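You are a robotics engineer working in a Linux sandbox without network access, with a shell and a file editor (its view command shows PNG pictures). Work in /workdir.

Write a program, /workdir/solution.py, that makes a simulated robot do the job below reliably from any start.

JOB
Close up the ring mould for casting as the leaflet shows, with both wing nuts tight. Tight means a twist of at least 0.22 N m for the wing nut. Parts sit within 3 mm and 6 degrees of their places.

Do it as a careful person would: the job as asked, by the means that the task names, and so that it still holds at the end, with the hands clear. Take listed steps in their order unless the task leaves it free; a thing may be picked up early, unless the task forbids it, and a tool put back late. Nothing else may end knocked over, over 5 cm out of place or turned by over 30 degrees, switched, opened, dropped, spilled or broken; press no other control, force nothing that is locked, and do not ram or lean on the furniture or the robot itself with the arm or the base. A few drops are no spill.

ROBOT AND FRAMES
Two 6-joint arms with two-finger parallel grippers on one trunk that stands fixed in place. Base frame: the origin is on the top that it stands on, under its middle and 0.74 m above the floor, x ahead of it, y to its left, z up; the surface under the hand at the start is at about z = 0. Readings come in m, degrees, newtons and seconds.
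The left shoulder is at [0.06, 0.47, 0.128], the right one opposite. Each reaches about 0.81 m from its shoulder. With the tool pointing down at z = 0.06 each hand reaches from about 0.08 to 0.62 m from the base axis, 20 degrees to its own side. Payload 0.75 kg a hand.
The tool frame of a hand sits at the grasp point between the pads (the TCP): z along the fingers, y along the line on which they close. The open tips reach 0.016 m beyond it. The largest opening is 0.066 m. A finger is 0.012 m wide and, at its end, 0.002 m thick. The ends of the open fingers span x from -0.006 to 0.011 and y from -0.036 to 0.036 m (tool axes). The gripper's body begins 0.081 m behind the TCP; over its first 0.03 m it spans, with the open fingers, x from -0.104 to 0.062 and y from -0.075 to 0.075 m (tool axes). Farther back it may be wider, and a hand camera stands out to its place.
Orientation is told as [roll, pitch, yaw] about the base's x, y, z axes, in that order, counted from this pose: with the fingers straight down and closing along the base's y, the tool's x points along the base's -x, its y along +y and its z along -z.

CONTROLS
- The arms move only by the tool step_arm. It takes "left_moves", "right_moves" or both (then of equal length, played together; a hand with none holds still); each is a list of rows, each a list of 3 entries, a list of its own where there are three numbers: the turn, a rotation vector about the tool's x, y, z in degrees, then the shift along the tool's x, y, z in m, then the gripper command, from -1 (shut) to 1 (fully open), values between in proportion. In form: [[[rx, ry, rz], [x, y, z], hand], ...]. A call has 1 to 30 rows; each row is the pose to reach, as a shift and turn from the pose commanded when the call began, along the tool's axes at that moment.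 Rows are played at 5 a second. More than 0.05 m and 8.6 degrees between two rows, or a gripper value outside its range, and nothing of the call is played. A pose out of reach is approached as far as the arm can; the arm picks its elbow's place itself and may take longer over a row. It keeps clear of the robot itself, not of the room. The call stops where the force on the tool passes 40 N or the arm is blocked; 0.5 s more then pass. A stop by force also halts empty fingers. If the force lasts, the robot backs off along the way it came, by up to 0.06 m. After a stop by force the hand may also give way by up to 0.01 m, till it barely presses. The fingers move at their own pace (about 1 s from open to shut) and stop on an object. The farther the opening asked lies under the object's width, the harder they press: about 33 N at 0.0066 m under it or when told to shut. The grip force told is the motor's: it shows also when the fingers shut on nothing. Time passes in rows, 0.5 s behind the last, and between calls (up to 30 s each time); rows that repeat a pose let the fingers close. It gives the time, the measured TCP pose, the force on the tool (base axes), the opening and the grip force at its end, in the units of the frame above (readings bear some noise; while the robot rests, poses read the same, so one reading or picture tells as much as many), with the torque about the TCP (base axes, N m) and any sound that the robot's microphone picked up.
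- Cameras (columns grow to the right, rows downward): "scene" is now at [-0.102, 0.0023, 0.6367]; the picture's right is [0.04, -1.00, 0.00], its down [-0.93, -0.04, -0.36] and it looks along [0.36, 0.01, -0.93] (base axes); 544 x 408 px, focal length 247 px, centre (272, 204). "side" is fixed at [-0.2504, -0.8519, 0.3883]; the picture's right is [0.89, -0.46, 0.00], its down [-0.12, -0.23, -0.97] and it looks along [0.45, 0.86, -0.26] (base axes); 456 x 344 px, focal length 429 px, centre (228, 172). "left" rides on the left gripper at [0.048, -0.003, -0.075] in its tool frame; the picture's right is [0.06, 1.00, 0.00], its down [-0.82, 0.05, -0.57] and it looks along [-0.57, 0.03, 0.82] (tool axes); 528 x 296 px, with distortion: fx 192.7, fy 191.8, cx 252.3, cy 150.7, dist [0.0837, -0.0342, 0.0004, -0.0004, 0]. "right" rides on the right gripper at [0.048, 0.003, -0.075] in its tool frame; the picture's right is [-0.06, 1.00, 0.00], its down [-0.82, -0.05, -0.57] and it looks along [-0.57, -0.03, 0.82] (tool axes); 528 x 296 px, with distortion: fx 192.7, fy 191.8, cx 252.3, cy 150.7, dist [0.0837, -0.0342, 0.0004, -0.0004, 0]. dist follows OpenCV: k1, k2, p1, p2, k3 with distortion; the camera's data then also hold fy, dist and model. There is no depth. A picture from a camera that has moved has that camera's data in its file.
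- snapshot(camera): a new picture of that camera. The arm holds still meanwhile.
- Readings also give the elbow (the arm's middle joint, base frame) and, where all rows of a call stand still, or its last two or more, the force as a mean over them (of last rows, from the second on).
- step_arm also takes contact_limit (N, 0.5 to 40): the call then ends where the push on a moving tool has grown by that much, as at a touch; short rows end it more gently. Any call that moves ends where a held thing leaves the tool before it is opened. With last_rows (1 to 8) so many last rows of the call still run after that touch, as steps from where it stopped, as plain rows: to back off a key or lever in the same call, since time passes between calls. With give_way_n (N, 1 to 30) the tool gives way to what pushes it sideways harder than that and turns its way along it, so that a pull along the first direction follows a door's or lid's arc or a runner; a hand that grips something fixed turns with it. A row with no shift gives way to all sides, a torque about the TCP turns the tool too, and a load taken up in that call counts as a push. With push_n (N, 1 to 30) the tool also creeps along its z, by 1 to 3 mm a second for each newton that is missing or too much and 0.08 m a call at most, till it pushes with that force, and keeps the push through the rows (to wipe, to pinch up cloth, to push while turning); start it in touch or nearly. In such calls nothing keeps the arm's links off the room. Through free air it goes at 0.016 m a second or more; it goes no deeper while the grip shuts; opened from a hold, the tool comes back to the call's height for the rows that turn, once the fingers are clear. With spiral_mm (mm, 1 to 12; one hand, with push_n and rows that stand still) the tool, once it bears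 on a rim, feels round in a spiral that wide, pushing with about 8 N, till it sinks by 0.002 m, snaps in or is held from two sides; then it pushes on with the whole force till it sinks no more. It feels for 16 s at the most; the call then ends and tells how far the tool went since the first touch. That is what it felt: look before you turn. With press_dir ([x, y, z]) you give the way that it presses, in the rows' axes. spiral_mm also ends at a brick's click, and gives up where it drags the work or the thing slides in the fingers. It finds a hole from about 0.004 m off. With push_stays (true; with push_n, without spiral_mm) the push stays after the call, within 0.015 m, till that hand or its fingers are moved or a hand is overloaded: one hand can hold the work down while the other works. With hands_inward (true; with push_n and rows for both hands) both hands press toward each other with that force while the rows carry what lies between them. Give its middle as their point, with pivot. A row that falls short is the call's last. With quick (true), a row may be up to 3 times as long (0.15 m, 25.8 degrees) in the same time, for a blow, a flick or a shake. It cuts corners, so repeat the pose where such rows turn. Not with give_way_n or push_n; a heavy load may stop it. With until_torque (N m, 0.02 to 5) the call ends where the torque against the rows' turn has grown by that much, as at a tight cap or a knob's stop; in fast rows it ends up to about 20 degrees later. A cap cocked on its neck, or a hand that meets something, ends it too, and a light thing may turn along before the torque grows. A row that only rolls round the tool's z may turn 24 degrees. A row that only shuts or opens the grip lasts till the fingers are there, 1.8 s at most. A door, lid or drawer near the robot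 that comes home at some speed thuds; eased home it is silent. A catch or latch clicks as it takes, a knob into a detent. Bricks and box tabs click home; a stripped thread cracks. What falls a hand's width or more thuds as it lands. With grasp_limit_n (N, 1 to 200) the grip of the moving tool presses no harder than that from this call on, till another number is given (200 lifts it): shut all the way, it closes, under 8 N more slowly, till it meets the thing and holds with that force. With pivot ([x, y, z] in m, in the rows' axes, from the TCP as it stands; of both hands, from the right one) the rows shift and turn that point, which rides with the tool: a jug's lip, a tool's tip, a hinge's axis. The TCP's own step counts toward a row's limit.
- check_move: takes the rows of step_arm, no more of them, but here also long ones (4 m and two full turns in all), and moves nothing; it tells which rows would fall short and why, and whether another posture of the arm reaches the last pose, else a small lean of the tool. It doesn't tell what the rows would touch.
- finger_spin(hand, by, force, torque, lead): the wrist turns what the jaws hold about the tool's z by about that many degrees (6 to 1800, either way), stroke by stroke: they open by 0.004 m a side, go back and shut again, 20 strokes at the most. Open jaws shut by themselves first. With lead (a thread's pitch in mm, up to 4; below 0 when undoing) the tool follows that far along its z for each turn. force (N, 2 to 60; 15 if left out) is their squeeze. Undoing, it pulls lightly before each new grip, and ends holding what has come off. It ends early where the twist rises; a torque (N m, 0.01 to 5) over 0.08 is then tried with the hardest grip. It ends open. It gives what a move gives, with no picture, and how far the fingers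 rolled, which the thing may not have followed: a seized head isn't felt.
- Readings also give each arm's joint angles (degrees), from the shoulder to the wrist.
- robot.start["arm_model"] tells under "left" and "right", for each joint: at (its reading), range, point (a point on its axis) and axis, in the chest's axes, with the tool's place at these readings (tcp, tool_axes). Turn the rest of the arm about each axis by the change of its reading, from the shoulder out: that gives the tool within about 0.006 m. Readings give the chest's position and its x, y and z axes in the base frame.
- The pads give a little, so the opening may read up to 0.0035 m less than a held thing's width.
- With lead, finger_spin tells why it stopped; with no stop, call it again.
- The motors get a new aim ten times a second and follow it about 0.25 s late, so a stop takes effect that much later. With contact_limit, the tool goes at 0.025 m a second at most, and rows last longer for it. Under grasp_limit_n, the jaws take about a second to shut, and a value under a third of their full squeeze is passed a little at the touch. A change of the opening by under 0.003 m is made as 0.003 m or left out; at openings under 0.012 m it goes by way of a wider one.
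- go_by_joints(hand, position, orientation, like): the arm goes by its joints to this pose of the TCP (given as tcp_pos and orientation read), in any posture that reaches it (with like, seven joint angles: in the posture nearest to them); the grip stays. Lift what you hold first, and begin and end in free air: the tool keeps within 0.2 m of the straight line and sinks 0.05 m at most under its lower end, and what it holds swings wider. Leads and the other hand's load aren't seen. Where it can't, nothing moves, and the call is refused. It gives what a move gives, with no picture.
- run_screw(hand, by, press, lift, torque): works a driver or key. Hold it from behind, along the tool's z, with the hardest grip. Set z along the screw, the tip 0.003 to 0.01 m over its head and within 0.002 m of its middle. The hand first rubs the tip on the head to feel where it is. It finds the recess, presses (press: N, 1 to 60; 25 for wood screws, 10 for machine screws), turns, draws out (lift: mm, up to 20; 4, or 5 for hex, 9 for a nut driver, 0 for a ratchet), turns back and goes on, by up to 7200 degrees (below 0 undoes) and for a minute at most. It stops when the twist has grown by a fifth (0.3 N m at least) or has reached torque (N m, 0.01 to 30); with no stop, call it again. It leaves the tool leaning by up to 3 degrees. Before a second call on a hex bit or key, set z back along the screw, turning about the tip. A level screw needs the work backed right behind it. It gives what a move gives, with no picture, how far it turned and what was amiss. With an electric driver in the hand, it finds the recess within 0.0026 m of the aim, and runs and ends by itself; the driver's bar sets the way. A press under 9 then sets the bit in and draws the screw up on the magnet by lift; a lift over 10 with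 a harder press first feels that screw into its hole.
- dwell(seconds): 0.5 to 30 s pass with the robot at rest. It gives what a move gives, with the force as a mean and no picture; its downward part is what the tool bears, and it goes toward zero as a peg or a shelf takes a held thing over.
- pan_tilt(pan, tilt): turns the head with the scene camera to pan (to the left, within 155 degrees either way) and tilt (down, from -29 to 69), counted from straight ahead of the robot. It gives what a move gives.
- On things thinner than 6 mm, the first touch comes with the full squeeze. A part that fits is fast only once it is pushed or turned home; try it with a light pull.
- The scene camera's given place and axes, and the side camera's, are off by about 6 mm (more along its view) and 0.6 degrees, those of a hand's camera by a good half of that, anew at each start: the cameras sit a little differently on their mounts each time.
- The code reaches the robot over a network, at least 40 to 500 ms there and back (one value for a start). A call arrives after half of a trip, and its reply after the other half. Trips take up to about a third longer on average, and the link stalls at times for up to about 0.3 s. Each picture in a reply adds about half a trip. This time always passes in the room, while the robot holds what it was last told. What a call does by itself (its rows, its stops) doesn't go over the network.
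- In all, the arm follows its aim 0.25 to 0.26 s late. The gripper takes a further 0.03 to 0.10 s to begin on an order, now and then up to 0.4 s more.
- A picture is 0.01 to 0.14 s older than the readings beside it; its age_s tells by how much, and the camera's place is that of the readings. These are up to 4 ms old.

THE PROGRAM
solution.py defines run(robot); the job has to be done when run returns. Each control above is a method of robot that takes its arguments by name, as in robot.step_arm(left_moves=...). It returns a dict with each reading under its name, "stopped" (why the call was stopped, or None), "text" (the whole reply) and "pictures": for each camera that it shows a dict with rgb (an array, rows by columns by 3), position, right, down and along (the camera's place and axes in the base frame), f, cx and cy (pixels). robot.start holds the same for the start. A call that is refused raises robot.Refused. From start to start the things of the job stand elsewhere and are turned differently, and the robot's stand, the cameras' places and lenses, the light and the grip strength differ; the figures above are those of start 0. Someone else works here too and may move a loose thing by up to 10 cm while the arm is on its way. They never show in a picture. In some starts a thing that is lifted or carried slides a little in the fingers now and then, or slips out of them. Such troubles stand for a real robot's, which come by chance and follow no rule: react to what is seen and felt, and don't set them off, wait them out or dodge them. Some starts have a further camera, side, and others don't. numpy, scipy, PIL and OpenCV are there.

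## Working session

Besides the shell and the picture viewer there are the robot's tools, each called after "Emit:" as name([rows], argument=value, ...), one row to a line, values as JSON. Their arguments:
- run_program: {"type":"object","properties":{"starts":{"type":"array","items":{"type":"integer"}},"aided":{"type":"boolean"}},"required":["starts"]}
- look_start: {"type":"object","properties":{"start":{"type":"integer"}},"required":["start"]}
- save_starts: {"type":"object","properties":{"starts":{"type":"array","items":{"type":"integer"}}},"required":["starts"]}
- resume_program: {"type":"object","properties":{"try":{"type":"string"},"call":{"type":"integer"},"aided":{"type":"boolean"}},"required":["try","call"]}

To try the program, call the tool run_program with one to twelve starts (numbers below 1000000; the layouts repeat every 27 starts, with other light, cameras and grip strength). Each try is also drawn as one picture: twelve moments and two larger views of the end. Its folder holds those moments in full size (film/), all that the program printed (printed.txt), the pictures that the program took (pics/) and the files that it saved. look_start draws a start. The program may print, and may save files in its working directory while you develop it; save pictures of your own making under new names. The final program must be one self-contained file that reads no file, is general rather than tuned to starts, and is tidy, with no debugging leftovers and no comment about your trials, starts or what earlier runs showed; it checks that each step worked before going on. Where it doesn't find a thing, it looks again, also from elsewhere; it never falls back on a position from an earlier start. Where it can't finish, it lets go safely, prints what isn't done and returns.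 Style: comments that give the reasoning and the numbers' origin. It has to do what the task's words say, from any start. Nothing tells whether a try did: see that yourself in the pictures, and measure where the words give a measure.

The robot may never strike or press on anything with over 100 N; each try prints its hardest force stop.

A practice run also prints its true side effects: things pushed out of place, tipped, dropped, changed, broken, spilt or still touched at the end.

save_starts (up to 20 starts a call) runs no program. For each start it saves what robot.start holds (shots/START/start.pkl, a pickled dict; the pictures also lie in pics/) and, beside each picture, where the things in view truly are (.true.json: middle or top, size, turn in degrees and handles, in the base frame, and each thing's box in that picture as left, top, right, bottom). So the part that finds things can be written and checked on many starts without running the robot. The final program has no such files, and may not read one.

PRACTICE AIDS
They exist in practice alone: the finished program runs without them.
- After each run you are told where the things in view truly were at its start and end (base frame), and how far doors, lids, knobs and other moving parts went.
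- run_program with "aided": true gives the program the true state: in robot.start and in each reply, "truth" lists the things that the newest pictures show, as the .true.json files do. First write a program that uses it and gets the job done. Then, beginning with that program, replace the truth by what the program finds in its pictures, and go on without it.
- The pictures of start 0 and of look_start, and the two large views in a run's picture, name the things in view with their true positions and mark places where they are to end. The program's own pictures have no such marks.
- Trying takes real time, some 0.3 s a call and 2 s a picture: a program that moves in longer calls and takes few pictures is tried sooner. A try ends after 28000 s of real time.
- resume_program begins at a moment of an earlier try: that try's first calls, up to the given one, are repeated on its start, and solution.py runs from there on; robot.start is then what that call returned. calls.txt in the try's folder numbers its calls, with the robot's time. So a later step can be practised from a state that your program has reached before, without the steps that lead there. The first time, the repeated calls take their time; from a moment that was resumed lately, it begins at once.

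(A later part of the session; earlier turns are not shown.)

```bash
cd /workdir && cat src/30_view.py src/40_chain.py src/45_hand.py
```

```text
# ---------------------------------------------------------------- pictures

TWIST_STEPS = [from_twist(row * 1e-5) for row in np.eye(6)]  # for numerical derivatives


class View:
    """A picture with its lens and the camera's pose (x right, y down, z along the view)."""

    def __init__(self, picture):
        self.rgb = picture["rgb"].astype(np.float32)
        self.height, self.width = self.rgb.shape[:2]
        self.camera = pose(picture["position"], squared_up(np.c_[picture["right"], picture["down"], picture["along"]]))
        self.focal = np.array([picture["f"], picture.get("fy", picture["f"])])
        self.centre = np.array([picture["cx"], picture["cy"]])
        self.bend = np.array(picture.get("dist", np.zeros(5)), float)
        self.blind = np.zeros((self.height, self.width), np.float32)  # 1 where the robot is in the way
        self._evidence = {}

    def project(self, points):
        """Pixels of points in the camera's frame."""
        depth = np.maximum(points[..., 2], 1e-3)
        x, y = points[..., 0] / depth, points[..., 1] / depth
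        r2 = np.minimum(x * x + y * y, 2.6)  # beyond the picture's corners the polynomial folds back
        k1, k2, p1, p2, _ = self.bend
        scale = 1 + k1 * r2 + k2 * r2 * r2
        return np.stack([x * scale + 2 * p1 * x * y + p2 * (r2 + 2 * x * x),
                         y * scale + 2 * p2 * x * y + p1 * (r2 + 2 * y * y)], -1) * self.focal + self.centre

    def pixels(self, points):
        """Pixels of points in the base frame."""
        return self.project(carry(inverse(self.camera), points))

    def on_level(self, pixels, height):
        """Where the rays of these pixels meet a level plane."""
        pixels = np.asarray(pixels, float).reshape(-1, 2)
        rays = np.c_[(pixels - self.centre) / self.focal, np.ones(len(pixels))]
        for _ in range(10):
            rays[:, :2] += (pixels - self.project(rays)) / self.focal
        rays = rays @ self.camera[:3, :3].T
        return self.camera[:3, 3] + rays * ((height - self.camera[2, 3]) / rays[:, 2])[:, None]

    def sample(self, pixels, image=None):
        """Interpolated values at an array (rows, columns, 2) of pixels."""
        return cv2.remap(self.rgb if image is None else image, pixels.astype(np.float32), None, cv2.INTER_LINEAR,
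                         borderMode=cv2.BORDER_REPLICATE)

    def shows(self, pixels):
        """Whether the pixels lie in the picture and off the robot."""
        u, v = np.round(np.clip(pixels, -1e4, 1e4)).astype(int).T
        inside = (u > 2) & (u < self.width - 3) & (v > 2) & (v < self.height - 3)
        return (inside & (self.blind[np.clip(v, 0, self.height - 1), np.clip(u, 0, self.width - 1)] < 0.5)).T

    def evidence(self, spread):
        """For eight directions, how clearly (0 to 1) such an edge passes within `spread` pixels."""
        if spread not in self._evidence:
            smooth = cv2.GaussianBlur(self.rgb, (0, 0), 0.8)
            gx, gy = cv2.Sobel(smooth, -1, 1, 0) / 8, cv2.Sobel(smooth, -1, 0, 1) / 8
            xx, xy, yy = (gx * gx).sum(2), (gx * gy).sum(2), (gy * gy).sum(2)
            maps = []
            for a in np.arange(8) * np.pi / 8:
                c, s = np.cos(a), np.sin(a)
                across = np.sqrt(np.maximum(c * c * xx + 2 * c * s * xy + s * s * yy, 0))
                along = np.sqrt(np.maximum(s * s * xx - 2 * c * s * xy + c * c * yy, 0))
                # The grain gives about 1.5 grey levels a pixel; a faint true edge about 6.
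                slope = np.maximum(across - 1.5 * along - 1.5, 0)
                strength = (slope / (slope + 6)).astype(np.float32)
                if spread:
                    disc = cv2.getStructuringElement(cv2.MORPH_ELLIPSE, (2 * spread + 1,) * 2)
                    strength = cv2.GaussianBlur(cv2.dilate(strength, disc), (0, 0), spread / 2)
                maps.append(strength)
            self._evidence[spread] = np.array(maps)
        return self._evidence[spread]

    def rate(self, frames, edges, spread=0, par=0.3):
        """How well the edges fit the picture at each of these poses in the camera's frame.

        Hidden samples count as `par`, which is taken off, so that they are neither gain nor loss.
        """
        marks = []
        for chunk in np.array_split(np.asarray(frames), 1 + len(frames) * len(edges) // 300000):
            turned = chunk[:, :3, :3].transpose(0, 2, 1)
            points, ways = edges[:, :3] @ turned + chunk[:, None, :3, 3], edges[:, 3:] @ turned
            pixels = self.project(points)
            flat = ways[..., :2] * points[..., 2:] - points[..., :2] * ways[..., 2:]
            direction = np.round(np.arctan2(flat[..., 0], -flat[..., 1]) * 8 / np.pi).astype(int) % 8
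            u = np.clip(np.round(pixels[..., 0]), 0, self.width - 1).astype(int)
            v = np.clip(np.round(pixels[..., 1]), 0, self.height - 1).astype(int)
            shown = self.shows(pixels) & (points[..., 2] > 0.02)
            marks.append(((self.evidence(spread)[direction, v, u] - par) * shown).mean(1))
        return np.concatenate(marks)

    def trace(self, frame, edges, reach):
        """Looks across each edge sample, up to `reach` pixels, for the nearest clear step in colour.

        Returns the samples' points that found one, the steps' pixels and the directions across.
        """
        points = carry(frame, edges[:, :3])
        pixels = self.project(points)
        shown = self.shows(pixels) & (points[:, 2] > 0.02)
        edges, pixels = edges[shown], pixels[shown]
        if not len(edges):
            return np.zeros((0, 3)), np.zeros((0, 2)), np.zeros((0, 2))
        along = self.project(carry(frame, edges[:, :3] + 1e-4 * edges[:, 3:])) - pixels
        along /= norm(along, axis=1)[:, None] + 1e-12
        across = np.c_[along[:, 1], -along[:, 0]]
        steps = np.arange(-reach - 2, reach + 2.01, 0.5)
        path = pixels[:, None] + steps[None, :, None] * across[:, None]
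        profile = sum(self.sample(path + k * along[:, None]) for k in (-1, 0, 1)) / 3
        slope = 2 * norm(gaussian_filter1d(profile, 1.4, axis=1, order=1, mode="nearest"), axis=2)
        middle = slope[:, 1:-1]
        is_peak = (middle >= slope[:, :-2]) & (middle > slope[:, 2:]) & (np.abs(steps[1:-1]) <= reach)
        merit = is_peak * np.sqrt(middle) * np.exp(-0.5 * (steps[1:-1] / reach) ** 2)
        rows, best = np.arange(len(edges)), merit.argmax(1) + 1
        before, top, after = slope[rows, best - 1], slope[rows, best], slope[rows, best + 1]
        offset = steps[best] + 0.25 * (before - after) / np.minimum(before - 2 * top + after, -1e-6)
        found = (merit.max(1) > 0) & (top > 4)
        return edges[found, :3], (pixels + offset[:, None] * across)[found], across[found]


def leeway(tilt, spin, side, lift):
    """Covariance of a twist that may be off so far: about x and y, about z (degrees), along x and y, along z (mm)."""
    return np.diag(np.r_[np.radians([tilt, tilt, spin]), np.array([side, side, lift]) * MM] ** 2)


def refine(sights, start, prior, covariance, reaches=(4, 3, 2, 2)):
    """Fits a pose to the edges in one or more pictures, holding it near `prior` as firmly as `covariance` says.

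    Each sight is (view, camera's pose, edge samples), the camera in the same frame as the pose.
    Returns the pose, the information that the pictures gave on it and the share of samples that agree.
    """
    frame, stiffness = start, np.linalg.inv(covariance)
    for reach in reaches:
        traced = [(view, inverse(camera), *view.trace(inverse(camera) @ frame, edges, reach))
                  for view, camera, edges in sights]

        def misses(trial):
            return np.concatenate([((view.project(carry(back @ trial, points)) - pixels) * across).sum(1)
                                   for view, back, points, pixels, across in traced])

        for _ in range(3):
            miss = misses(frame)
            slopes = np.stack([(misses(frame @ step) - miss) / 1e-5 for step in TWIST_STEPS], 1)
            # A true edge lies within about half a pixel; Cauchy weights drop the others.
            weight = 4 / (1 + (miss / max(reach / 4, 0.4)) ** 2)
            information = slopes.T @ (slopes * weight[:, None])
            pull = slopes.T @ (weight * miss) + stiffness @ to_twist(inverse(prior) @ frame)
            frame = frame @ from_twist(-np.linalg.solve(information + stiffness, pull))
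    shown = sum(view.shows(view.project(carry(inverse(camera) @ frame, edges[:, :3]))).sum()
                for view, camera, edges in sights)
    return frame, information, (np.abs(misses(frame)) < 0.7).sum() / max(shown, 12)


class Fit(NamedTuple):
    frame: np.ndarray
    information: np.ndarray
    share: float  # of the edge samples in view that lie on an edge of the picture
    mark: float  # see View.rate


def locate(view, camera, shape, prior, covariance, trials, spread=2, keep=3, hiders=()):
    """Finds a shape's pose in one picture: rates the trial poses, refines the best few and takes the best.

    `hiders` are other solids that may stand in the way, in the same frame as camera and poses.
    """
    def edges_at(frame):
        edges = shape.seen_from(carry(inverse(frame), camera[:3, 3]))
        for solid in hiders:
            edges = edges[~solid.hides(carry(frame, edges[:, :3]), camera[:3, 3], 1.5 * MM)]
        return edges

    trials, back, fits = np.asarray(trials), inverse(camera), []
    probes = edges_at(prior)
    if len(probes) < 6:
        return Fit(prior, np.zeros((6, 6)), 0.0, -1.0)
    marks = view.rate(back @ trials, probes, spread)
    for _ in range(min(keep, len(trials))):
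        best = trials[marks.argmax()]
        # The next trial has to differ from this one by some pixels.
        pixels = view.project(probes[::5, :3] @ (back @ trials)[:, :3, :3].transpose(0, 2, 1) + (back @ trials)[:, None, :3, 3])
        marks[norm(pixels - pixels[marks.argmax()], axis=2).mean(1) < 2 * spread] = -9
        edges = edges_at(best)
        if len(edges) >= 6:
            frame, information, share = refine([(view, camera, edges)], best, prior, covariance,
                                               (2 * spread, spread + 1, 2, 2))
            fits.append(Fit(frame, information, share, view.rate([back @ frame], edges)[0]))
    return max(fits, key=lambda fit: fit.mark, default=Fit(prior, np.zeros((6, 6)), 0.0, -1.0))


def trials_near(frame, covariance, count):
    """Poses drawn round this one, as far off as the covariance of its twist allows."""
    twists = np.random.default_rng(0).multivariate_normal(np.zeros(6), covariance, count, method="eigh")
    steps = np.tile(np.eye(4), (count, 1, 1))
    steps[:, :3, :3], steps[:, :3, 3] = Rotation.from_rotvec(twists[:, :3]).as_matrix(), twists[:, 3:]
    steps[0] = np.eye(4)
    return frame @ steps


# ---------------------------------------------------------------- the arm's build


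class Chain:
    """Six joints: azimuth, upper arm and elbow in one upright plane, then a wrist whose three axes meet.

    The angles are counted from the arm stretched out along x; the elbow is up and the wrist bends down.
    """

    AXES = np.array([Z, Y, Y, X, Y, X])
    TOOL = turn(Y, 90)  # from the last link, which points along its x, to the tool, which points along its z

    def __init__(self, model, chest):
        real = [0, 1, 3, 4, 5, 6]  # the model's third joint doesn't turn
        points = np.array(model["point"])[real] + chest
        tool = pose(np.add(model["tcp"], chest), squared_up(np.transpose(model["tool_axes"])))
        self.shoulder = points[1]
        self.upper, self.fore, self.hand = norm(np.diff([*points[[1, 2, 4]], tool[:3, 3]], axis=0), axis=1)
        angles = self.solve(tool)
        axes = [link[:3, :3] @ axis for link, axis in zip(self.links(angles), self.AXES)]
        sense = np.sign((axes * np.array(model["axis"])[real]).sum(1))
        travel = np.radians(np.array(model["range"])[real] - np.array(model["at"])[real, None])
        self.low, self.high = np.sort(angles[:, None] + sense[:, None] * travel, axis=1).T
        self.low[[2, 4]] = np.radians(12)  # a straight elbow or wrist can't steer the tool

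    def links(self, angles):
        """The frames of the six links, each at its joint, and of the tool."""
        frames = [pose(self.shoulder)]
        for axis, angle, length in zip(self.AXES, angles, (0, 0, self.upper, self.fore, 0, 0)):
            frames.append(frames[-1] @ from_twist(np.r_[axis * angle, length, 0, 0]))
        return frames[1:] + [frames[-1] @ shift(self.hand) @ self.TOOL]

    def tool(self, angles):
        return self.links(angles)[-1]

    def solve(self, tools):
        """The joint angles for a tool pose, or for an array of them; out of reach, the elbow is straight."""
        x, y, z = (tools[..., :3, 3] - self.hand * tools[..., :3, 2] - self.shoulder).T
        span = np.sqrt(x * x + y * y + z * z)
        azimuth = np.arctan2(y, x)
        elbow = np.arccos(np.clip((span ** 2 - self.upper ** 2 - self.fore ** 2) / (2 * self.upper * self.fore), -1, 1))
        upper = -np.arcsin(z / span) - np.arctan2(self.fore * np.sin(elbow), self.upper + self.fore * np.cos(elbow))
        forearm = Rotation.from_euler("ZY", np.stack([azimuth, upper + elbow], -1))
        wrist = forearm.inv() * Rotation.from_matrix(tools[..., :3, :3] @ self.TOOL[:3, :3].T)
        return np.concatenate([np.stack([azimuth, upper, elbow], -1), wrist.as_euler("XYX")], -1)

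    def room(self, angles):
        """How many degrees the joint nearest to its limit has left."""
        return np.degrees(np.minimum(angles - self.low, self.high - angles).min(-1))


# ---------------------------------------------------------------- the hand and its camera

WIDEST = 66 * MM
# From the tool to its camera, as the data sheet gives it: place, the picture's right, and its view.
MOUNTS = {"left": from_twist([-0.49015, -0.46196, 1.45945, 0.048, -0.00288, -0.0751]),
          "right": from_twist([-0.46916, -0.49799, 1.57445, 0.048, 0.00288, -0.0751])}
MOUNT_LEEWAY = leeway(0.25, 0.25, 2, 5)  # the cameras sit so far off, most of it along the view

# Corners of the finger at +y in the tool's frame (mm, y counted from half the opening), triangulated
# from the hand's pictures: its inner face from root to tip, then its back from tip to root.
FINGER = np.array([[-26.3, 6.8, -53.3], [-1.7, 0.1, 16.0], [5.8, 0.1, 16.0], [8.0, 1.1, 17.3], [20.2, 27.2, -43.4]])
KNUCKLE = np.array([[8.4, 6.5, -41.9], [19.4, 8.05, -53.7]])
TIP = 16 * MM  # how far the finger tips reach beyond the TCP
PAD_X = 2 * MM  # the middle of the tips' width


def both_fingers(points, opening):
    return [(points * MM + Y * opening / 2) * [1, side, 1] for side in (1, -1)]


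def finger_edges(opening):
    edges = []
    for (root, near, far, tip, back), knuckle in zip(both_fingers(FINGER, opening), both_fingers(KNUCKLE, opening)):
        edges += [line(far, near, 4, 0.25), line(near, root, 30, 0.04), line(tip, tip + 0.9 * (back - tip), 24, 0.04),
                  line(*knuckle, 8, 0.1)]
    return np.vstack(edges)


def finger_mask(view, mount, opening):
    """The pixels of a hand's picture that its own fingers cover."""
    mask = np.zeros((view.height, view.width), np.uint8)
    for corners, side in zip(both_fingers(FINGER, opening), (1, -1)):
        outline = view.project(carry(inverse(mount), corners))
        far = outline[-1] + (600 * side, -40)  # the finger's carriage fills the picture's lower corner
        cv2.fillPoly(mask, [np.round([*outline, far, (far[0], 900), (outline[0, 0], 900)]).astype(np.int32)], 1)
    return cv2.dilate(mask, np.ones((5, 5))).astype(np.float32)


def fit_mount(view, side):
    """Where the camera truly sits, from its picture of the wide open fingers: pose, covariance and the fit's share."""
    edges, mount = finger_edges(WIDEST), MOUNTS[side]
    # The tool is fitted in the frame of the camera, so that the camera's leeway has to be carried over.
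    across = adjoint(mount)
    covariance = across @ MOUNT_LEEWAY @ across.T
    trials = trials_near(inverse(mount), 2.5 * covariance, 3000)
    fit = locate(view, np.eye(4), Shape([], [edges]), inverse(mount), covariance, trials)
    back = adjoint(fit.frame)
    return inverse(fit.frame), back @ np.linalg.inv(fit.information / 4 + np.linalg.inv(covariance)) @ back.T, fit.share
```

```bash
cd /workdir && cat src/50_arm.py src/55_room.py
```

```text
# ---------------------------------------------------------------- one arm

SIGHTING_NOISE = leeway(0.12, 0.12, 0.25, 0.25)  # what is left between a calibrated arm and its pictures


class Arm:
    """An arm that learns where it truly is from its pictures of the mould.

    Its poses are true poses in the frame in which the mould was first seen. Its `angles` are those
    that the motors read. Its `flaws` are what lies between the two: an offset for each joint, a
    twist of the arm's foot and a twist of the camera on its mount.
    """

    def __init__(self, robot, side):
        self.robot, self.side = robot, side
        self.chain = Chain(robot.start["arm_model"][side], robot.start["chest position"])
        self.mount, mount_doubt, _ = fit_mount(View(robot.start["pictures"][side]), side)
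        self.flaws = np.zeros(18)
        # The spread of the joints' zeros as calibration shows it; the foot's takes in the scene camera's error.
        self.first_doubt = block_diag(np.diag(np.radians([1.2, 0.7, 0.7, 2.5, 2.5, 2.5]) ** 2),
                                      leeway(0.35, 1.0, 6, 1.5), mount_doubt)
        self.doubt = self.first_doubt
        self.sightings = []
        self.opening = WIDEST
        self.lag = np.zeros((6, 2))  # for each joint, how much more it sags and sticks than `trail` supposes
        self.lag_doubt = np.tile(np.diag(np.radians([0.2, 0.1]) ** 2), (6, 1, 1))
        self.note(robot.start)
        self.aim = self.chain.tool(self.angles - self.trail(self.angles, 0))

    # ---- where it is

    def note(self, reply):
        self.reply = reply
        roll, pitch, yaw = self.reads("orientation")
        self.angles = self.chain.solve(hand_pose(self.reads("tcp_pos"), yaw, pitch, roll))

    def reads(self, name):
        return np.array(self.reply[f"{self.side}_{name}"])

    def foot(self):
        return pose(self.chain.shoulder) @ from_twist(self.flaws[6:12])

    def links(self, angles):
        base = self.foot() @ pose(-self.chain.shoulder)
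        return [base @ link for link in self.chain.links(angles + self.flaws[:6])]

    @property
    def tool(self):
        return self.links(self.angles)[-1]

    @property
    def lens(self):
        """From the tool to the camera."""
        return self.mount @ from_twist(self.flaws[12:])

    def solve(self, tools):
        return self.chain.solve(pose(self.chain.shoulder) @ inverse(self.foot()) @ tools) - self.flaws[:6]

    def slopes(self, angles, frame):
        """How the camera's twist, told in this frame, follows from the flaws."""
        *links, tool = self.links(angles)
        back = inverse(frame)
        joints = [adjoint(back @ link)[:, :3] @ axis for link, axis in zip(links, Chain.AXES)]
        return np.c_[np.transpose(joints), adjoint(back @ self.foot()), adjoint(back @ tool @ self.lens)]

    def doubt_at(self, view, frame):
        """How far from its place a thing may seem to be in this picture, as the covariance of its twist."""
        slopes = self.slopes(view.angles, frame)
        return slopes @ self.doubt @ slopes.T + SIGHTING_NOISE

    def look(self):
        view = View(self.robot.snapshot(camera=self.side)["pictures"][self.side])
        view.angles = self.chain.solve(view.camera @ inverse(MOUNTS[self.side]))
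        view.camera = self.links(view.angles)[-1] @ self.lens
        view.blind = finger_mask(view, self.lens, float(self.reads("grip_width")))
        return view

    def learn(self, view, mould, fit):
        """Takes in that the mould, which is at `mould`, seemed to be at `fit`, and corrects the view's camera."""
        noise = np.linalg.inv(fit.information / 4 + 1e-3 * np.eye(6)) + SIGHTING_NOISE
        self.sightings.append((view.angles, inverse(view.camera) @ fit.frame, np.linalg.inv(noise)))
        for _ in range(3):
            information = np.linalg.inv(self.first_doubt)
            pull = information @ self.flaws
            for angles, seen, weight in self.sightings:
                miss = to_twist(inverse(mould) @ self.links(angles)[-1] @ self.lens @ seen)
                slopes = self.slopes(angles, mould)
                information += slopes.T @ weight @ slopes
                pull += slopes.T @ weight @ miss
            self.doubt = np.linalg.inv(information)
            self.flaws -= self.doubt @ pull
        view.camera = self.links(view.angles)[-1] @ self.lens

    # ---- how it moves

    def trail(self, angles, sense):
        """By how much the joints rest beyond their command after turning in this sense (-1 to 1).

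        Measured on slow ramps: the shoulder's sag and friction grow with the reach.
        """
        reach = self.chain.upper * np.cos(angles[1]) + self.chain.fore * np.cos(angles[1] + angles[2])
        sag = np.radians([0, 2.4 * reach, 0.4, 0, 0, 0]) + self.lag[:, 0]
        friction = np.radians([0.15, 0.22 + 1.1 * reach, 0.3, 0.15, 0.15, 0.2]) + self.lag[:, 1]
        return sag - friction * sense

    def way(self, start, end, stride):
        """Joint angles from start to end, the TCP evenly round the shoulder, outward and upward."""
        ends = np.array([self.chain.tool(start)[:3, 3], self.chain.tool(end)[:3, 3]]) - self.chain.shoulder
        polar = np.c_[np.hypot(*ends[:, :2].T), np.arctan2(ends[:, 1], ends[:, 0]), ends[:, 2]]
        count = int(max(norm(ends[1] - ends[0]), 0.28 * np.abs(end - start).max()) / stride) + 1
        parts = np.arange(1, count + 1)[:, None] / count
        tools = np.array([self.chain.tool(angles) for angles in start + (end - start) * parts])
        radius, azimuth, height = (polar[0] + (polar[1] - polar[0]) * parts).T
        tools[:, :3, 3] = np.c_[radius * np.cos(azimuth), radius * np.sin(azimuth), height] + self.chain.shoulder
        return self.chain.solve(tools)

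    def command(self, aims, **options):
        """Plays commanded poses as rows. Returns why the robot stopped early, or None."""
        fine, last = [], self.aim
        for aim in aims:
            gap = gap_between(last, aim)
            count = int(max(norm(gap[3:]) / 0.048, np.degrees(norm(gap[:3])) / 8.4)) + 1  # a row's limits
            fine += [nudged(last, gap * k / count) for k in range(1, count + 1)]
            last = aim
        # Twenty rows turn by less than half a turn, so that their rotation vectors don't wrap.
        for chunk in np.array_split(fine, (len(fine) + 19) // 20):
            twists = [to_twist(inverse(self.aim) @ aim) for aim in chunk]
            grip = 2 * self.opening / WIDEST - 1
            rows = [[np.degrees(twist[:3]).tolist(), twist[3:].tolist(), grip] for twist in twists]
            self.note(self.robot.step_arm(**{f"{self.side}_moves": rows}, **options))
            self.aim = chunk[-1]
            if self.reply["stopped"]:
                self.aim = self.chain.tool(self.angles - self.trail(self.angles, 0))
                return self.reply["stopped"]
        return None

    def follow(self, path, rest=2, free=True, **options):
        """Moves along these joint angles, with the command ahead by what the joints will trail."""
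        senses = np.tanh(np.diff([self.angles, *path], axis=0) / np.radians(0.04))
        aims = [self.chain.tool(angles - self.trail(angles, sense)) for angles, sense in zip(path, senses)]
        travel = np.abs(path[-1] - self.angles)
        stopped = self.command(aims + aims[-1:] * rest, **options)
        if free and not stopped and not options:
            self.learn_lag(self.angles - path[-1], senses[-1], travel)
        return stopped

    def learn_lag(self, misses, senses, travel):
        """A Kalman filter for each joint's sag and friction; the sag is known less well after a long way."""
        for joint in np.flatnonzero((np.abs(senses) > 0.7) & (np.abs(misses) < np.radians(1))):
            doubt, slope = self.lag_doubt[joint], np.array([1, -senses[joint]])
            doubt += np.diag([np.radians(0.05) ** 2 + (0.01 * min(travel[joint], 0.3)) ** 2, np.radians(0.03) ** 2])
            gain = doubt @ slope / (slope @ doubt @ slope + np.radians(0.1) ** 2)
            self.lag[joint] += gain * misses[joint]
            doubt -= np.outer(gain, slope @ doubt)

    def move(self, tool, stride=0.03, **options):
        return self.follow(self.way(self.angles, self.solve(tool), stride), **options)

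    def set_opening(self, opening, **options):
        self.opening = opening
        self.command([self.aim] * 3, **options)
        return float(self.reads("grip_width"))

    def take_aim(self):
        """Makes the commanded pose known again after a call that moved it by itself."""
        aim = self.chain.tool(self.angles - self.trail(self.angles, 0))
        orientation = Rotation.from_matrix(aim[:3, :3] @ FINGERS_DOWN).as_euler("xyz", degrees=True)
        self.note(self.robot.go_by_joints(hand=self.side, position=aim[:3, 3].tolist(), orientation=orientation.tolist(),
                                          like=self.reads("joint angles").tolist()))
        self.aim = aim


# ---------------------------------------------------------------- room to move

# The robot's own fixed parts, measured from the hands' pictures: the head's post, and the arms' feet.
POST = [rod(0, 0, 50, 0, 40), block(0, 0, 74, 74, 40, 53), rod(0, 0, 33, 53, 102),
        rod(0, 0, 18, 0, 450).moved(shift(-0.003, 0, 0.1) @ turn(Y, -20))]
FEET = [solid for y in (470, -470) for solid in (rod(60, y, 102, 0, 12), rod(60, y, 72, 0, 150), block(-60, y, 100, 104, 0, 70))]

# The hand behind the fingers, in the tool's frame: rail, small camera, motor, big camera housing, wrist.
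HAND_BODY = [block(-1, 0, 52, 156, -106, -62), block(42, 0, 36, 22, -92, -70), block(-8, 0, 62, 52, -140, -106),
             block(-80, 0, 70, 52, -148, -100), block(0, 0, 64, 64, -230, -140)]


def skin(solids, step):
    """Points spread over the solids' surfaces."""
    clouds = []
    for solid in solids:
        points = lattice(*[np.linspace(-1, 1, int(2 * half / step) + 2) for half in solid.half])
        points = points[np.abs(points).max(1) == 1]
        if solid.is_round:
            points[:, :2] *= (np.abs(points[:, :2]).max(1) / np.maximum(np.hypot(*points[:, :2].T), 1e-9))[:, None]
        clouds.append(carry(solid.frame, points * solid.half))
    return np.vstack(clouds)


BODY_SKIN = skin(HAND_BODY, 0.02)


def hand_points(opening):
    """Points on the hand, in the tool's frame. Each finger is a wedge that grows from its tip to its root."""
    points = []
    for back in (0, 3, 6, 10, 14, 19, 25, 32, 40, 50, 62, 74):
        grown = min(back, 62)
        for x in np.linspace(-2 - 0.36 * grown, 7 + 0.22 * grown, 3 + grown // 20):
            points += [(x, y, 16 - back) for y in (0.1 * grown, 1.5 + 0.43 * grown)]
    return np.vstack([*both_fingers(np.array(points), opening), BODY_SKIN])


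def clearance(tools, points, solids, enough=0.03):
    """For each tool pose, how near the points that ride with it come to the solids."""
    clouds = points @ tools[:, :3, :3].transpose(0, 2, 1) + tools[:, None, :3, 3]
    low, high = clouds.min(1), clouds.max(1)
    gaps = np.full(len(tools), enough)
    for solid in solids:
        middle, reach = solid.frame[:3, 3], np.abs(solid.frame[:3, :3]) @ solid.half + enough
        near = ((low < middle + reach) & (high > middle - reach)).all(1)
        if near.any():
            gaps[near] = np.minimum(gaps[near], solid.distance(clouds[near]).min(1))
    return gaps


def lowest(tools, points):
    """For each tool pose, the height of the lowest point."""
    return (tools[:, 2, :3] @ points.T).min(1) + tools[:, 2, 3]


def route(arm, goal, points, solids):
    """Joint angles that lead through free air to the goal, or None.

    The direct way comes first; then ways that draw the hand up and toward its shoulder at either end.
    """
    def drawn_in(tool, inward, up):
        out = (tool[:3, 3] - arm.chain.shoulder) * [1, 1, 0]
        return shift(*(up * Z - out / norm(out) * min(inward, max(norm(out) - 0.25, 0)))) @ tool

    start = arm.tool
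    ends = np.array([start, goal])
    # 15 mm cover what the joints trail on the way; an end that has less sets the measure.
    wanted = min(0.015, clearance(ends, points, solids).min() - 2 * MM, lowest(ends, points).min() - 2 * MM)
    detours = [(0, 0), (0, 0.025), (0.03, 0.05), (0.09, 0.03), (0.09, 0.08), (0.18, 0.08), (0.28, 0.12)]
    for leave, arrive in sorted(itertools.product(detours, repeat=2), key=np.sum):
        stops = [drawn_in(tool, *detour) for tool, detour in ((start, leave), (goal, arrive)) if any(detour)]
        knots = [arm.angles, *arm.solve(np.array(stops + [goal]))]
        if arm.chain.room(np.array(knots[1:])).min() < 1:
            continue
        path = np.vstack([arm.way(a, b, 0.012) for a, b in zip(knots, knots[1:])])
        tools = np.array([arm.links(angles)[-1] for angles in path])
        if (arm.chain.room(path).min() > min(1, arm.chain.room(arm.angles) - 1)
                and min(clearance(tools, points, solids).min(), lowest(tools, points).min()) > wanted):
            return np.vstack([arm.way(a, b, 0.03) for a, b in zip(knots, knots[1:])])
    return None


def comfort(arm, tools, backs, opening, solids):
    """How good each tool pose is to work at, with the way to it from a pose farther back; -inf if it won't do."""
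    points = hand_points(opening)
    # The fingers' tips may just touch the table; the hand's body has to stay well off it.
    usable = (lowest(tools, points) > -0.8 * MM) & (lowest(tools, BODY_SKIN) > 8 * MM)
    room = np.minimum(arm.chain.room(arm.solve(tools)), arm.chain.room(arm.solve(backs)))
    usable &= room > 4
    marks = np.full(len(tools), -np.inf)
    if usable.any():
        tools, backs = tools[usable], backs[usable]
        stages = [tools * (1 - part) + backs * part for part in (0, 0.3, 0.65, 1)]
        gap = np.min([clearance(stage, points, solids) for stage in stages], 0) / MM
        body_gap = np.min([clearance(stage, BODY_SKIN, solids) for stage in stages[::3]], 0) / MM
        marks[usable] = np.where((gap > 1) & (body_gap > 4), -12 / np.maximum(gap, 1) - 40 / np.maximum(body_gap, 1)
                                 - 15 / np.minimum(room[usable], 30), -np.inf)
    return marks
```

```bash
cd /workdir && cat dev/rec.py dev/e0.py dev/e4b.py dev/e5.py dev/tools.py
```

```text
import pickle,time
np.set_printoptions(precision=2,suppress=True,linewidth=170)
class Rec:
    """dev: records calls and replies"""
    def __init__(s,robot): s.r=robot;s.start=robot.start;s.Refused=robot.Refused;s.L=[];s.truth=robot.start.get('truth')
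    def __getattr__(s,n):
        def f(**k):
            try: r=getattr(s.r,n)(**k)
            except s.Refused as e: s.L.append((n,k,str(e)));raise
            s.L.append((n,k,dict(r)));s.truth=r.get('truth',s.truth);return r
        return f
    def save(s): pickle.dump((dict(s.start),s.L),open('log.pkl','wb'))
LOG=open('log.txt','w')
def log(*a): print(*a,file=LOG,flush=True)
def dm(t): return np.r_[np.degrees(t[:3]),t[3:]*1e3]
KEEP=[]
def keep(tag,*a): KEEP.append((tag,)+a)
def run(robot):
    r=Rec(robot)
    try: main(r)
    finally: r.save();pickle.dump([(k[0],)+tuple(x.__dict__|{'_evidence':{}} if isinstance(x,View) else x for x in k[1:]) for k in KEEP],open('keep.pkl','wb'))
def find_mould(view):
    trials=[shift(x,y,MOULD_TOP) for x,y in lattice(np.arange(0.1,0.26,0.004),np.arange(-0.1,0.1,0.004))]
    return locate(view,view.camera,LOWER_HALF,shift(0.18,0,MOULD_TOP),leeway(0.01,2,50,0.1),trials,spread=1)
def sight(arm,mould,shape=LOWER_HALF,hiders=()):
    v=arm.look();d=arm.doubt_at(v,mould)
    fit=locate(v,v.camera,shape,mould,d,trials_near(mould,2*d,5000 if len(arm.sightings)<2 else 500),spread=3 if len(arm.sightings)<2 else 2,hiders=hiders)
    log('  mould',dm(to_twist(inverse(mould)@fit.frame)),'sd',dm(np.sqrt(np.diag(d))),round(fit.share,2),round(fit.mark,2))
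    keep('mould',v,v.camera.copy(),fit.frame)
    if fit.share>0.5: arm.learn(v,mould,fit)
    return v,fit
def err(arm,goal): return dm(gap_between(goal,arm.tool))
def park(a): a.move(hand_pose([0.26,0.44*(1 if a.side=='left' else -1),0.22]))
def calibrate(a,M):
    s=1 if a.side=='left' else -1;c=M[:3,3]
    for d,yaw,pitch in(([0.04,0.2*s,0.12],-90*s,-15),([0.04,0.03*s,0.13],-20*s,10),([0.02,0.0,0.10],70*s,0),([0.0,0.05*s,0.08],-90*s,0)):
        g=hand_pose(c+d,yaw,pitch);log(a.chain.room(a.solve(g)));a.move(g,rest=3);log('err',err(a,g));sight(a,M)
    log('flaws',np.degrees(a.flaws[:6]),dm(a.flaws[6:12]),dm(a.flaws[12:]))

def setup(robot):
    L,R=Arm(robot,'left'),Arm(robot,'right')
    for a in(R,L): a.take_aim();park(a)
    v=View(robot.snapshot(camera='scene')['pictures']['scene']);f=find_mould(v);M=f.frame;log(M[:3,3],heading(M),f.share)
    for a in(R,L): calibrate(a,M);a.move(shift(z=0.06)@a.tool);park(a)
    return L,R,M
KINDS={'dowel pin':PIN,'slot core':CORE,'upper mould half':UPPER_HALF,'pouring bush':BUSH,'thick washer':WASHER,'wing nut':NUT}
def true_things(T):
    out=[];fixed=[]
    for t in T:
        c=np.array(t['centre'])
        if t['name'] in KINDS:
            k=KINDS[t['name']];out.append(Thing(k,shift(c[0],c[1],0)@turn(Z,t['yaw']-(90 if k in(CORE,UPPER_HALF) else 0))))
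        elif t['name']=='mould leaflet':
            fixed.append(block(0,0,10,420,0,300).moved(shift(c[0],c[1],0)@turn(Z,t['yaw']+90)@shift(-0.092)@turn(Y,28)))
        else: fixed.append(Solid(pose(c)@turn(Z,t['yaw']),np.array(t['size'])/2,False))
    return out,fixed
def tlog(robot,name,near):
    for t in robot.truth or []:
        if KINDS.get(t['name']) is name and norm(np.array(t['centre'])-near)<0.04: log('   TRUTH',t['name'],np.array(t['centre'])*1e3,t['yaw'],t['tilt'],np.array(t['foot_top_z'])*1e3)
class Job:
    def __init__(s,robot):
        s.robot=robot;L,R,s.M=setup(robot);s.arms=[L,R];s.placed=[];s.things=[];s.fixed=[]
    def solids(s,but=None): return POST+FEET+s.fixed+[x.moved(s.M) for x in LOWER_HALF.solids]+[x for t in s.things+s.placed if t is not but for x in t.solids]
    def go(s,a,goal,held=None):
        pts=hand_points(float(a.reads('grip_width')))
        if held is not None: pts=np.vstack([pts,carry(held[1],skin(held[0].shape.solids,0.012))])
        for o in s.arms:
            if o is not a and abs(o.tool[1,3])<0.4: s.go(o,hand_pose([0.26,0.44*np.sign(o.chain.shoulder[1]),0.22]))
        p=route(a,goal,pts,s.solids());assert p is not None
        a.follow(p)
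        if norm(a.tool[:3,3]-goal[:3,3])>0.006: log('resync',err(a,goal));a.take_aim();a.move(goal)
    def plan(s,thing,goals,lift):
        best=(-np.inf,)
        for g in thing.kind.grips:
            for a in s.arms:
                if best[0]>-g.cost-2.3: continue
                picks=thing.frame@thing.kind.likes@g.tool
                m=comfort(a,picks,picks@shift(z=-0.035),g.width+0.014,s.solids(thing))
                if m.max()==-np.inf: continue
                for k,goal in enumerate(goals):
                    puts=goal@thing.kind.spins@g.tool
                    n=comfort(a,puts,shift(z=lift)@puts,g.width+0.008,s.solids(thing))
                    sc=m.max()+n.max()-g.cost
                    if sc>best[0]: best=(sc,a,g,m.argmax(),k,n.argmax())
        return best
    def pick(s,thing,a,g,like):
        k=thing.kind
        a.opening=g.width+0.014
        grasp=lambda:thing.frame@k.likes[like]@g.tool
        s.go(a,grasp()@shift(z=-0.035));a.command([a.aim]*2)
        v=a.look();c=leeway(0.05,3 if len(k.spins)==2 else .01,4,0.3)+a.doubt_at(v,thing.frame)
        f=locate(v,v.camera,k.shape,thing.frame,c,trials_near(thing.frame,c,600));keep('hover',v,k.name,f.frame)
        log('hover',k.name,a.side,dm(gap_between(thing.frame,f.frame)),round(f.share,2),round(f.mark,2))
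        thing.frame=f.frame
        for z in(0.016,0.006,0): a.move(grasp()@shift(z=-z),0.006,rest=1)
        log(' at grasp',err(a,grasp()))
        before=a.tool
        w=a.set_opening(0);log(' width',w,a.reads('gripper_force'),'moved',dm(gap_between(before,a.tool)))
        hold=inverse(a.tool)@thing.frame@k.likes[like]
        hold[:3,3]-=Y*carry(hold,[0,0,carry(g.tool,PAD[:3,3])[2]])[1]
        s.things.remove(thing)
        a.move(shift(z=0.04)@a.tool,0.01)
        return hold
    def inhand(s,a,k,hold,v):
        c=leeway(2,2 if len(k.spins)==2 else .01,1,1)
        f=locate(v,a.lens,k.shape,hold,c,trials_near(hold,c,300));keep('held',v,k.name,f.frame,a.lens)
        log(' held',dm(gap_between(hold,f.frame)),round(f.share,2),'foot at',(a.tool@f.frame)[:3,3]*1e3);tlog(s.robot,k,a.tool[:3,3])
        return f.frame
    def put(s,k,a,hold,goal,mouth,depth):
        """goal: part frame when its foot is level with the mould's top; mouth: height at which it meets its seat's rim"""
        hover=max(mouth,0.025)+0.012
        s.go(a,shift(z=hover)@goal@inverse(hold),(k,hold))
        hid=[x.moved(a.tool@hold) for x in k.shape.solids]+[x for t in s.placed for x in t.solids]
        up=[t for t in s.placed if t.kind is UPPER_HALF]
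        v,f=sight(a,s.M,UPPER_HALF.shape if up else LOWER_HALF,[h for h in hid if not up or h.half[1]<0.09]) if not up else s.sight_upper(a,hid)
        h2=s.inhand(a,k,hold,v)
        if k is UPPER_HALF: hold=h2
        at=lambda z:shift(z=z)@goal@inverse(hold)
        for z in(0.008,0.004,0.0015): a.move(at(mouth+z),0.004,rest=1);log('  ',err(a,at(mouth+z)))
        z=mouth+0.0015
        while z>-depth:
            z-=0.004;st=a.move(at(z),0.002,rest=1);e=err(a,at(z));log('  z',round(z*1e3,1),e,a.reads('contact_force'),st,a.reads('grip_width'))
            if e[5]>6: break
        foot=inverse(s.M)@a.tool@hold;log(' foot',dm(to_twist(foot)))
        keep('in',a.look(),k.name);tlog(s.robot,k,a.tool[:3,3])
        return foot
    def sight_upper(s,a,hid):
        v=a.look();d=a.doubt_at(v,s.M)+leeway(.1,.2,.3,.5)
        fit=locate(v,v.camera,UPPER_HALF.shape,s.M,d,trials_near(s.M,2*d,300),hiders=[h for h in hid if h.half[1]<0.09 and h.half[0]!=0.018])
        log('  upper',dm(to_twist(inverse(s.M)@fit.frame)),round(fit.share,2));return v,fit
    def release(s,k,a,g,foot):
        a.move(a.tool,rest=1);a.set_opening(g.width+0.008);a.move(a.tool@shift(z=-0.035),0.008)
        s.placed.append(Thing(k,s.M@foot));keep('after',a.look(),k.name);tlog(s.robot,k,(s.M@foot)[:3,3])
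def tests(s,k,a,hold,goal,mouth,rest,offs):
    hover=max(mouth,0.025)+0.012
    s.go(a,shift(z=hover)@goal@inverse(hold),(k,hold))
    hid=[x.moved(a.tool@hold) for x in k.shape.solids]+[x for t in s.placed for x in t.solids]
    up=[t for t in s.placed if t.kind is UPPER_HALF]
    v,f=sight(a,s.M,LOWER_HALF,hid) if not up else s.sight_upper(a,hid)
    h2=s.inhand(a,k,hold,v)
    if k is UPPER_HALF: hold=h2
    for n,o in enumerate(offs):
        at=lambda z:shift(o[0]*MM,o[1]*MM,z)@goal@inverse(hold)
        foot=lambda:(inverse(goal[:3,3:] .T.repeat(1,0).size and pose(goal[:3,3]))@a.tool@hold)[:3,3]*1e3
        for z in(0.009,0.005,0.002): a.move(at(mouth+z),0.004,rest=1)
        f0=foot();a.move(at(mouth-0.004),0.002,rest=1,free=False);f1=foot()
        log(' T',o,'above',f0,'pushed',f1,a.reads('contact_force'))
        if f1[2]>mouth*1e3-2.2:
            t0=a.reply['t'];st=a.command([a.aim]*3,push_n=8,spiral_mm=4,press_dir=(-a.tool[2,:3]).tolist())
            log('   spiral',st,round(a.reply['t']-t0,1),foot(),a.reads('contact_force'),[(x,a.reply[x]) for x in a.reply if not x.startswith(('left_','right_','chest','head','truth','pictures','text','stopped','t','left j','right j'))])
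            tlog(s.robot,k,a.tool[:3,3])
            a.aim=a.chain.tool(a.angles-a.trail(a.angles,0))
            if n==len(offs)-1: break
            a.move(shift(z=0.022)@a.tool,0.004,free=False);a.take_aim()
            v=a.look();h2=s.inhand(a,k,hold,v)
        elif n<len(offs)-1: a.move(at(mouth+0.014),0.004,free=False)
    at=lambda z:pose(np.r_[(a.tool@hold)[:2,3],goal[2,3]+z],goal[:3,:3])@inverse(hold)
    a.move(at(rest-0.004),0.002,free=False);log(' seated',foot(),a.reads('contact_force'))
    keep('in',a.look(),k.name);tlog(s.robot,k,a.tool[:3,3])
    return inverse(s.M)@goal@shift(z=rest)
def main(robot):
    T=robot.start['truth'];J=Job(robot);J.things,J.fixed=true_things(T)
    J.things.append(Thing(PIN,shift(-0.005,0.099))) if sum(t.kind is PIN for t in J.things)<2 else 0
    O=[(0,0),(1,0),(-1,0),(0,1),(0,-1),(2,0),(0,-2),(-2,2),(0,0)]
    for k,spots,mouth,rest in((PIN,DOWEL_HOLES,0,-.012),(CORE,POCKETS,-.0027,-.012),(UPPER_HALF,[(0,0)],0.02,0),(BUSH,[(0,0)],0.034,.022),(WASHER,STUDS,0.0245,.013)):
        goals=[J.M@shift(x*MM,y*MM) for x,y in spots]
        while goals:
            thing=[t for t in J.things if t.kind is k][0];t0=time.time()
            if k is CORE:
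                robot.snapshot(camera='scene');tt,_=true_things(robot.truth)
                c=[t for t in tt if t.kind is CORE and abs(t.frame[1,3])>0.1]
                J.things=[t for t in J.things if t.kind is not CORE]+c;thing=c[0]
            b=J.plan(thing,[shift(z=rest+0.003)@g for g in goals],max(mouth,0.025)+0.009-rest)
            if len(b)==1: log('no plan',k.name);return
            sc,a,g,like,i,spin=b;log('PLAN',k.name,round(sc,1),a.side,g.cost,i,'t',round(time.time()-t0,1))
            hold=J.pick(thing,a,g,like)
            if a.reads('grip_width')<0.003: a.set_opening(0.04);continue
            foot=tests(J,k,a,hold,goals.pop(i)@k.spins[spin],mouth,rest,O if k is not CORE or len(goals)==3 else O[:1]);J.release(k,a,g,foot)
import os,sys,pickle,glob;os.chdir('/workdir');sys.path[:0]=['/workdir','/workdir/dev']
from lib import *
from mont import mont
np.set_printoptions(precision=2,suppress=True,linewidth=170)
def show(v,items,box=None,size=400,gamma=0.7,text=None):
    if box is None:
        uv=np.vstack([i[0] for i in items]);c=(uv.min(0)+uv.max(0))/2;r=max((uv.max(0)-uv.min(0)).max()/2+8,16);box=(c[0]-r,c[1]-r,2*r,2*r)
    if box=='all': box=(0,0,v.width,v.height)
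    S=size/box[2];im=(255*(v.rgb[...,::-1]/255.)**gamma).astype(np.uint8)
    im=cv2.warpAffine(im,np.array([[S,0,-S*box[0]],[0,S,-S*box[1]]],float),(size,int(round(box[3]*S))),flags=cv2.INTER_CUBIC)
    for uv,col in items:
        for u in (uv-box[:2])*S:
            if np.all(abs(u)<3000): cv2.circle(im,(int(u[0]*8),int(u[1]*8)),9,col,-1,cv2.LINE_AA,3)
    if text: cv2.putText(im,str(text),(3,14),0,0.45,(0,255,255),1)
    return im
def over(v,shape,frame,col=(0,0,255),camera=None):
    camera=v.camera if camera is None else camera
    e=shape.seen_from(carry(inverse(frame),camera[:3,3]));return v.project(carry(inverse(camera)@frame,e[:,:3])),col
def unview(d):
    v=View.__new__(View);v.__dict__.update(d);return v
def kept(run):
    return [tuple(unview(x) if isinstance(x,dict) and 'rgb' in x else x for x in k) for k in pickle.load(open(glob.glob('runs/%03d_*/keep.pkl'%run)[0] if isinstance(run,int) else run+'/keep.pkl','rb'))]
def crop(v,p,r=45,size=300,gamma=0.7,items=(),text=None):
    c=v.pixels(np.array(p,float));return show(v,list(items),(c[0]-r,c[1]-r,2*r,2*r),size,gamma,text)
```

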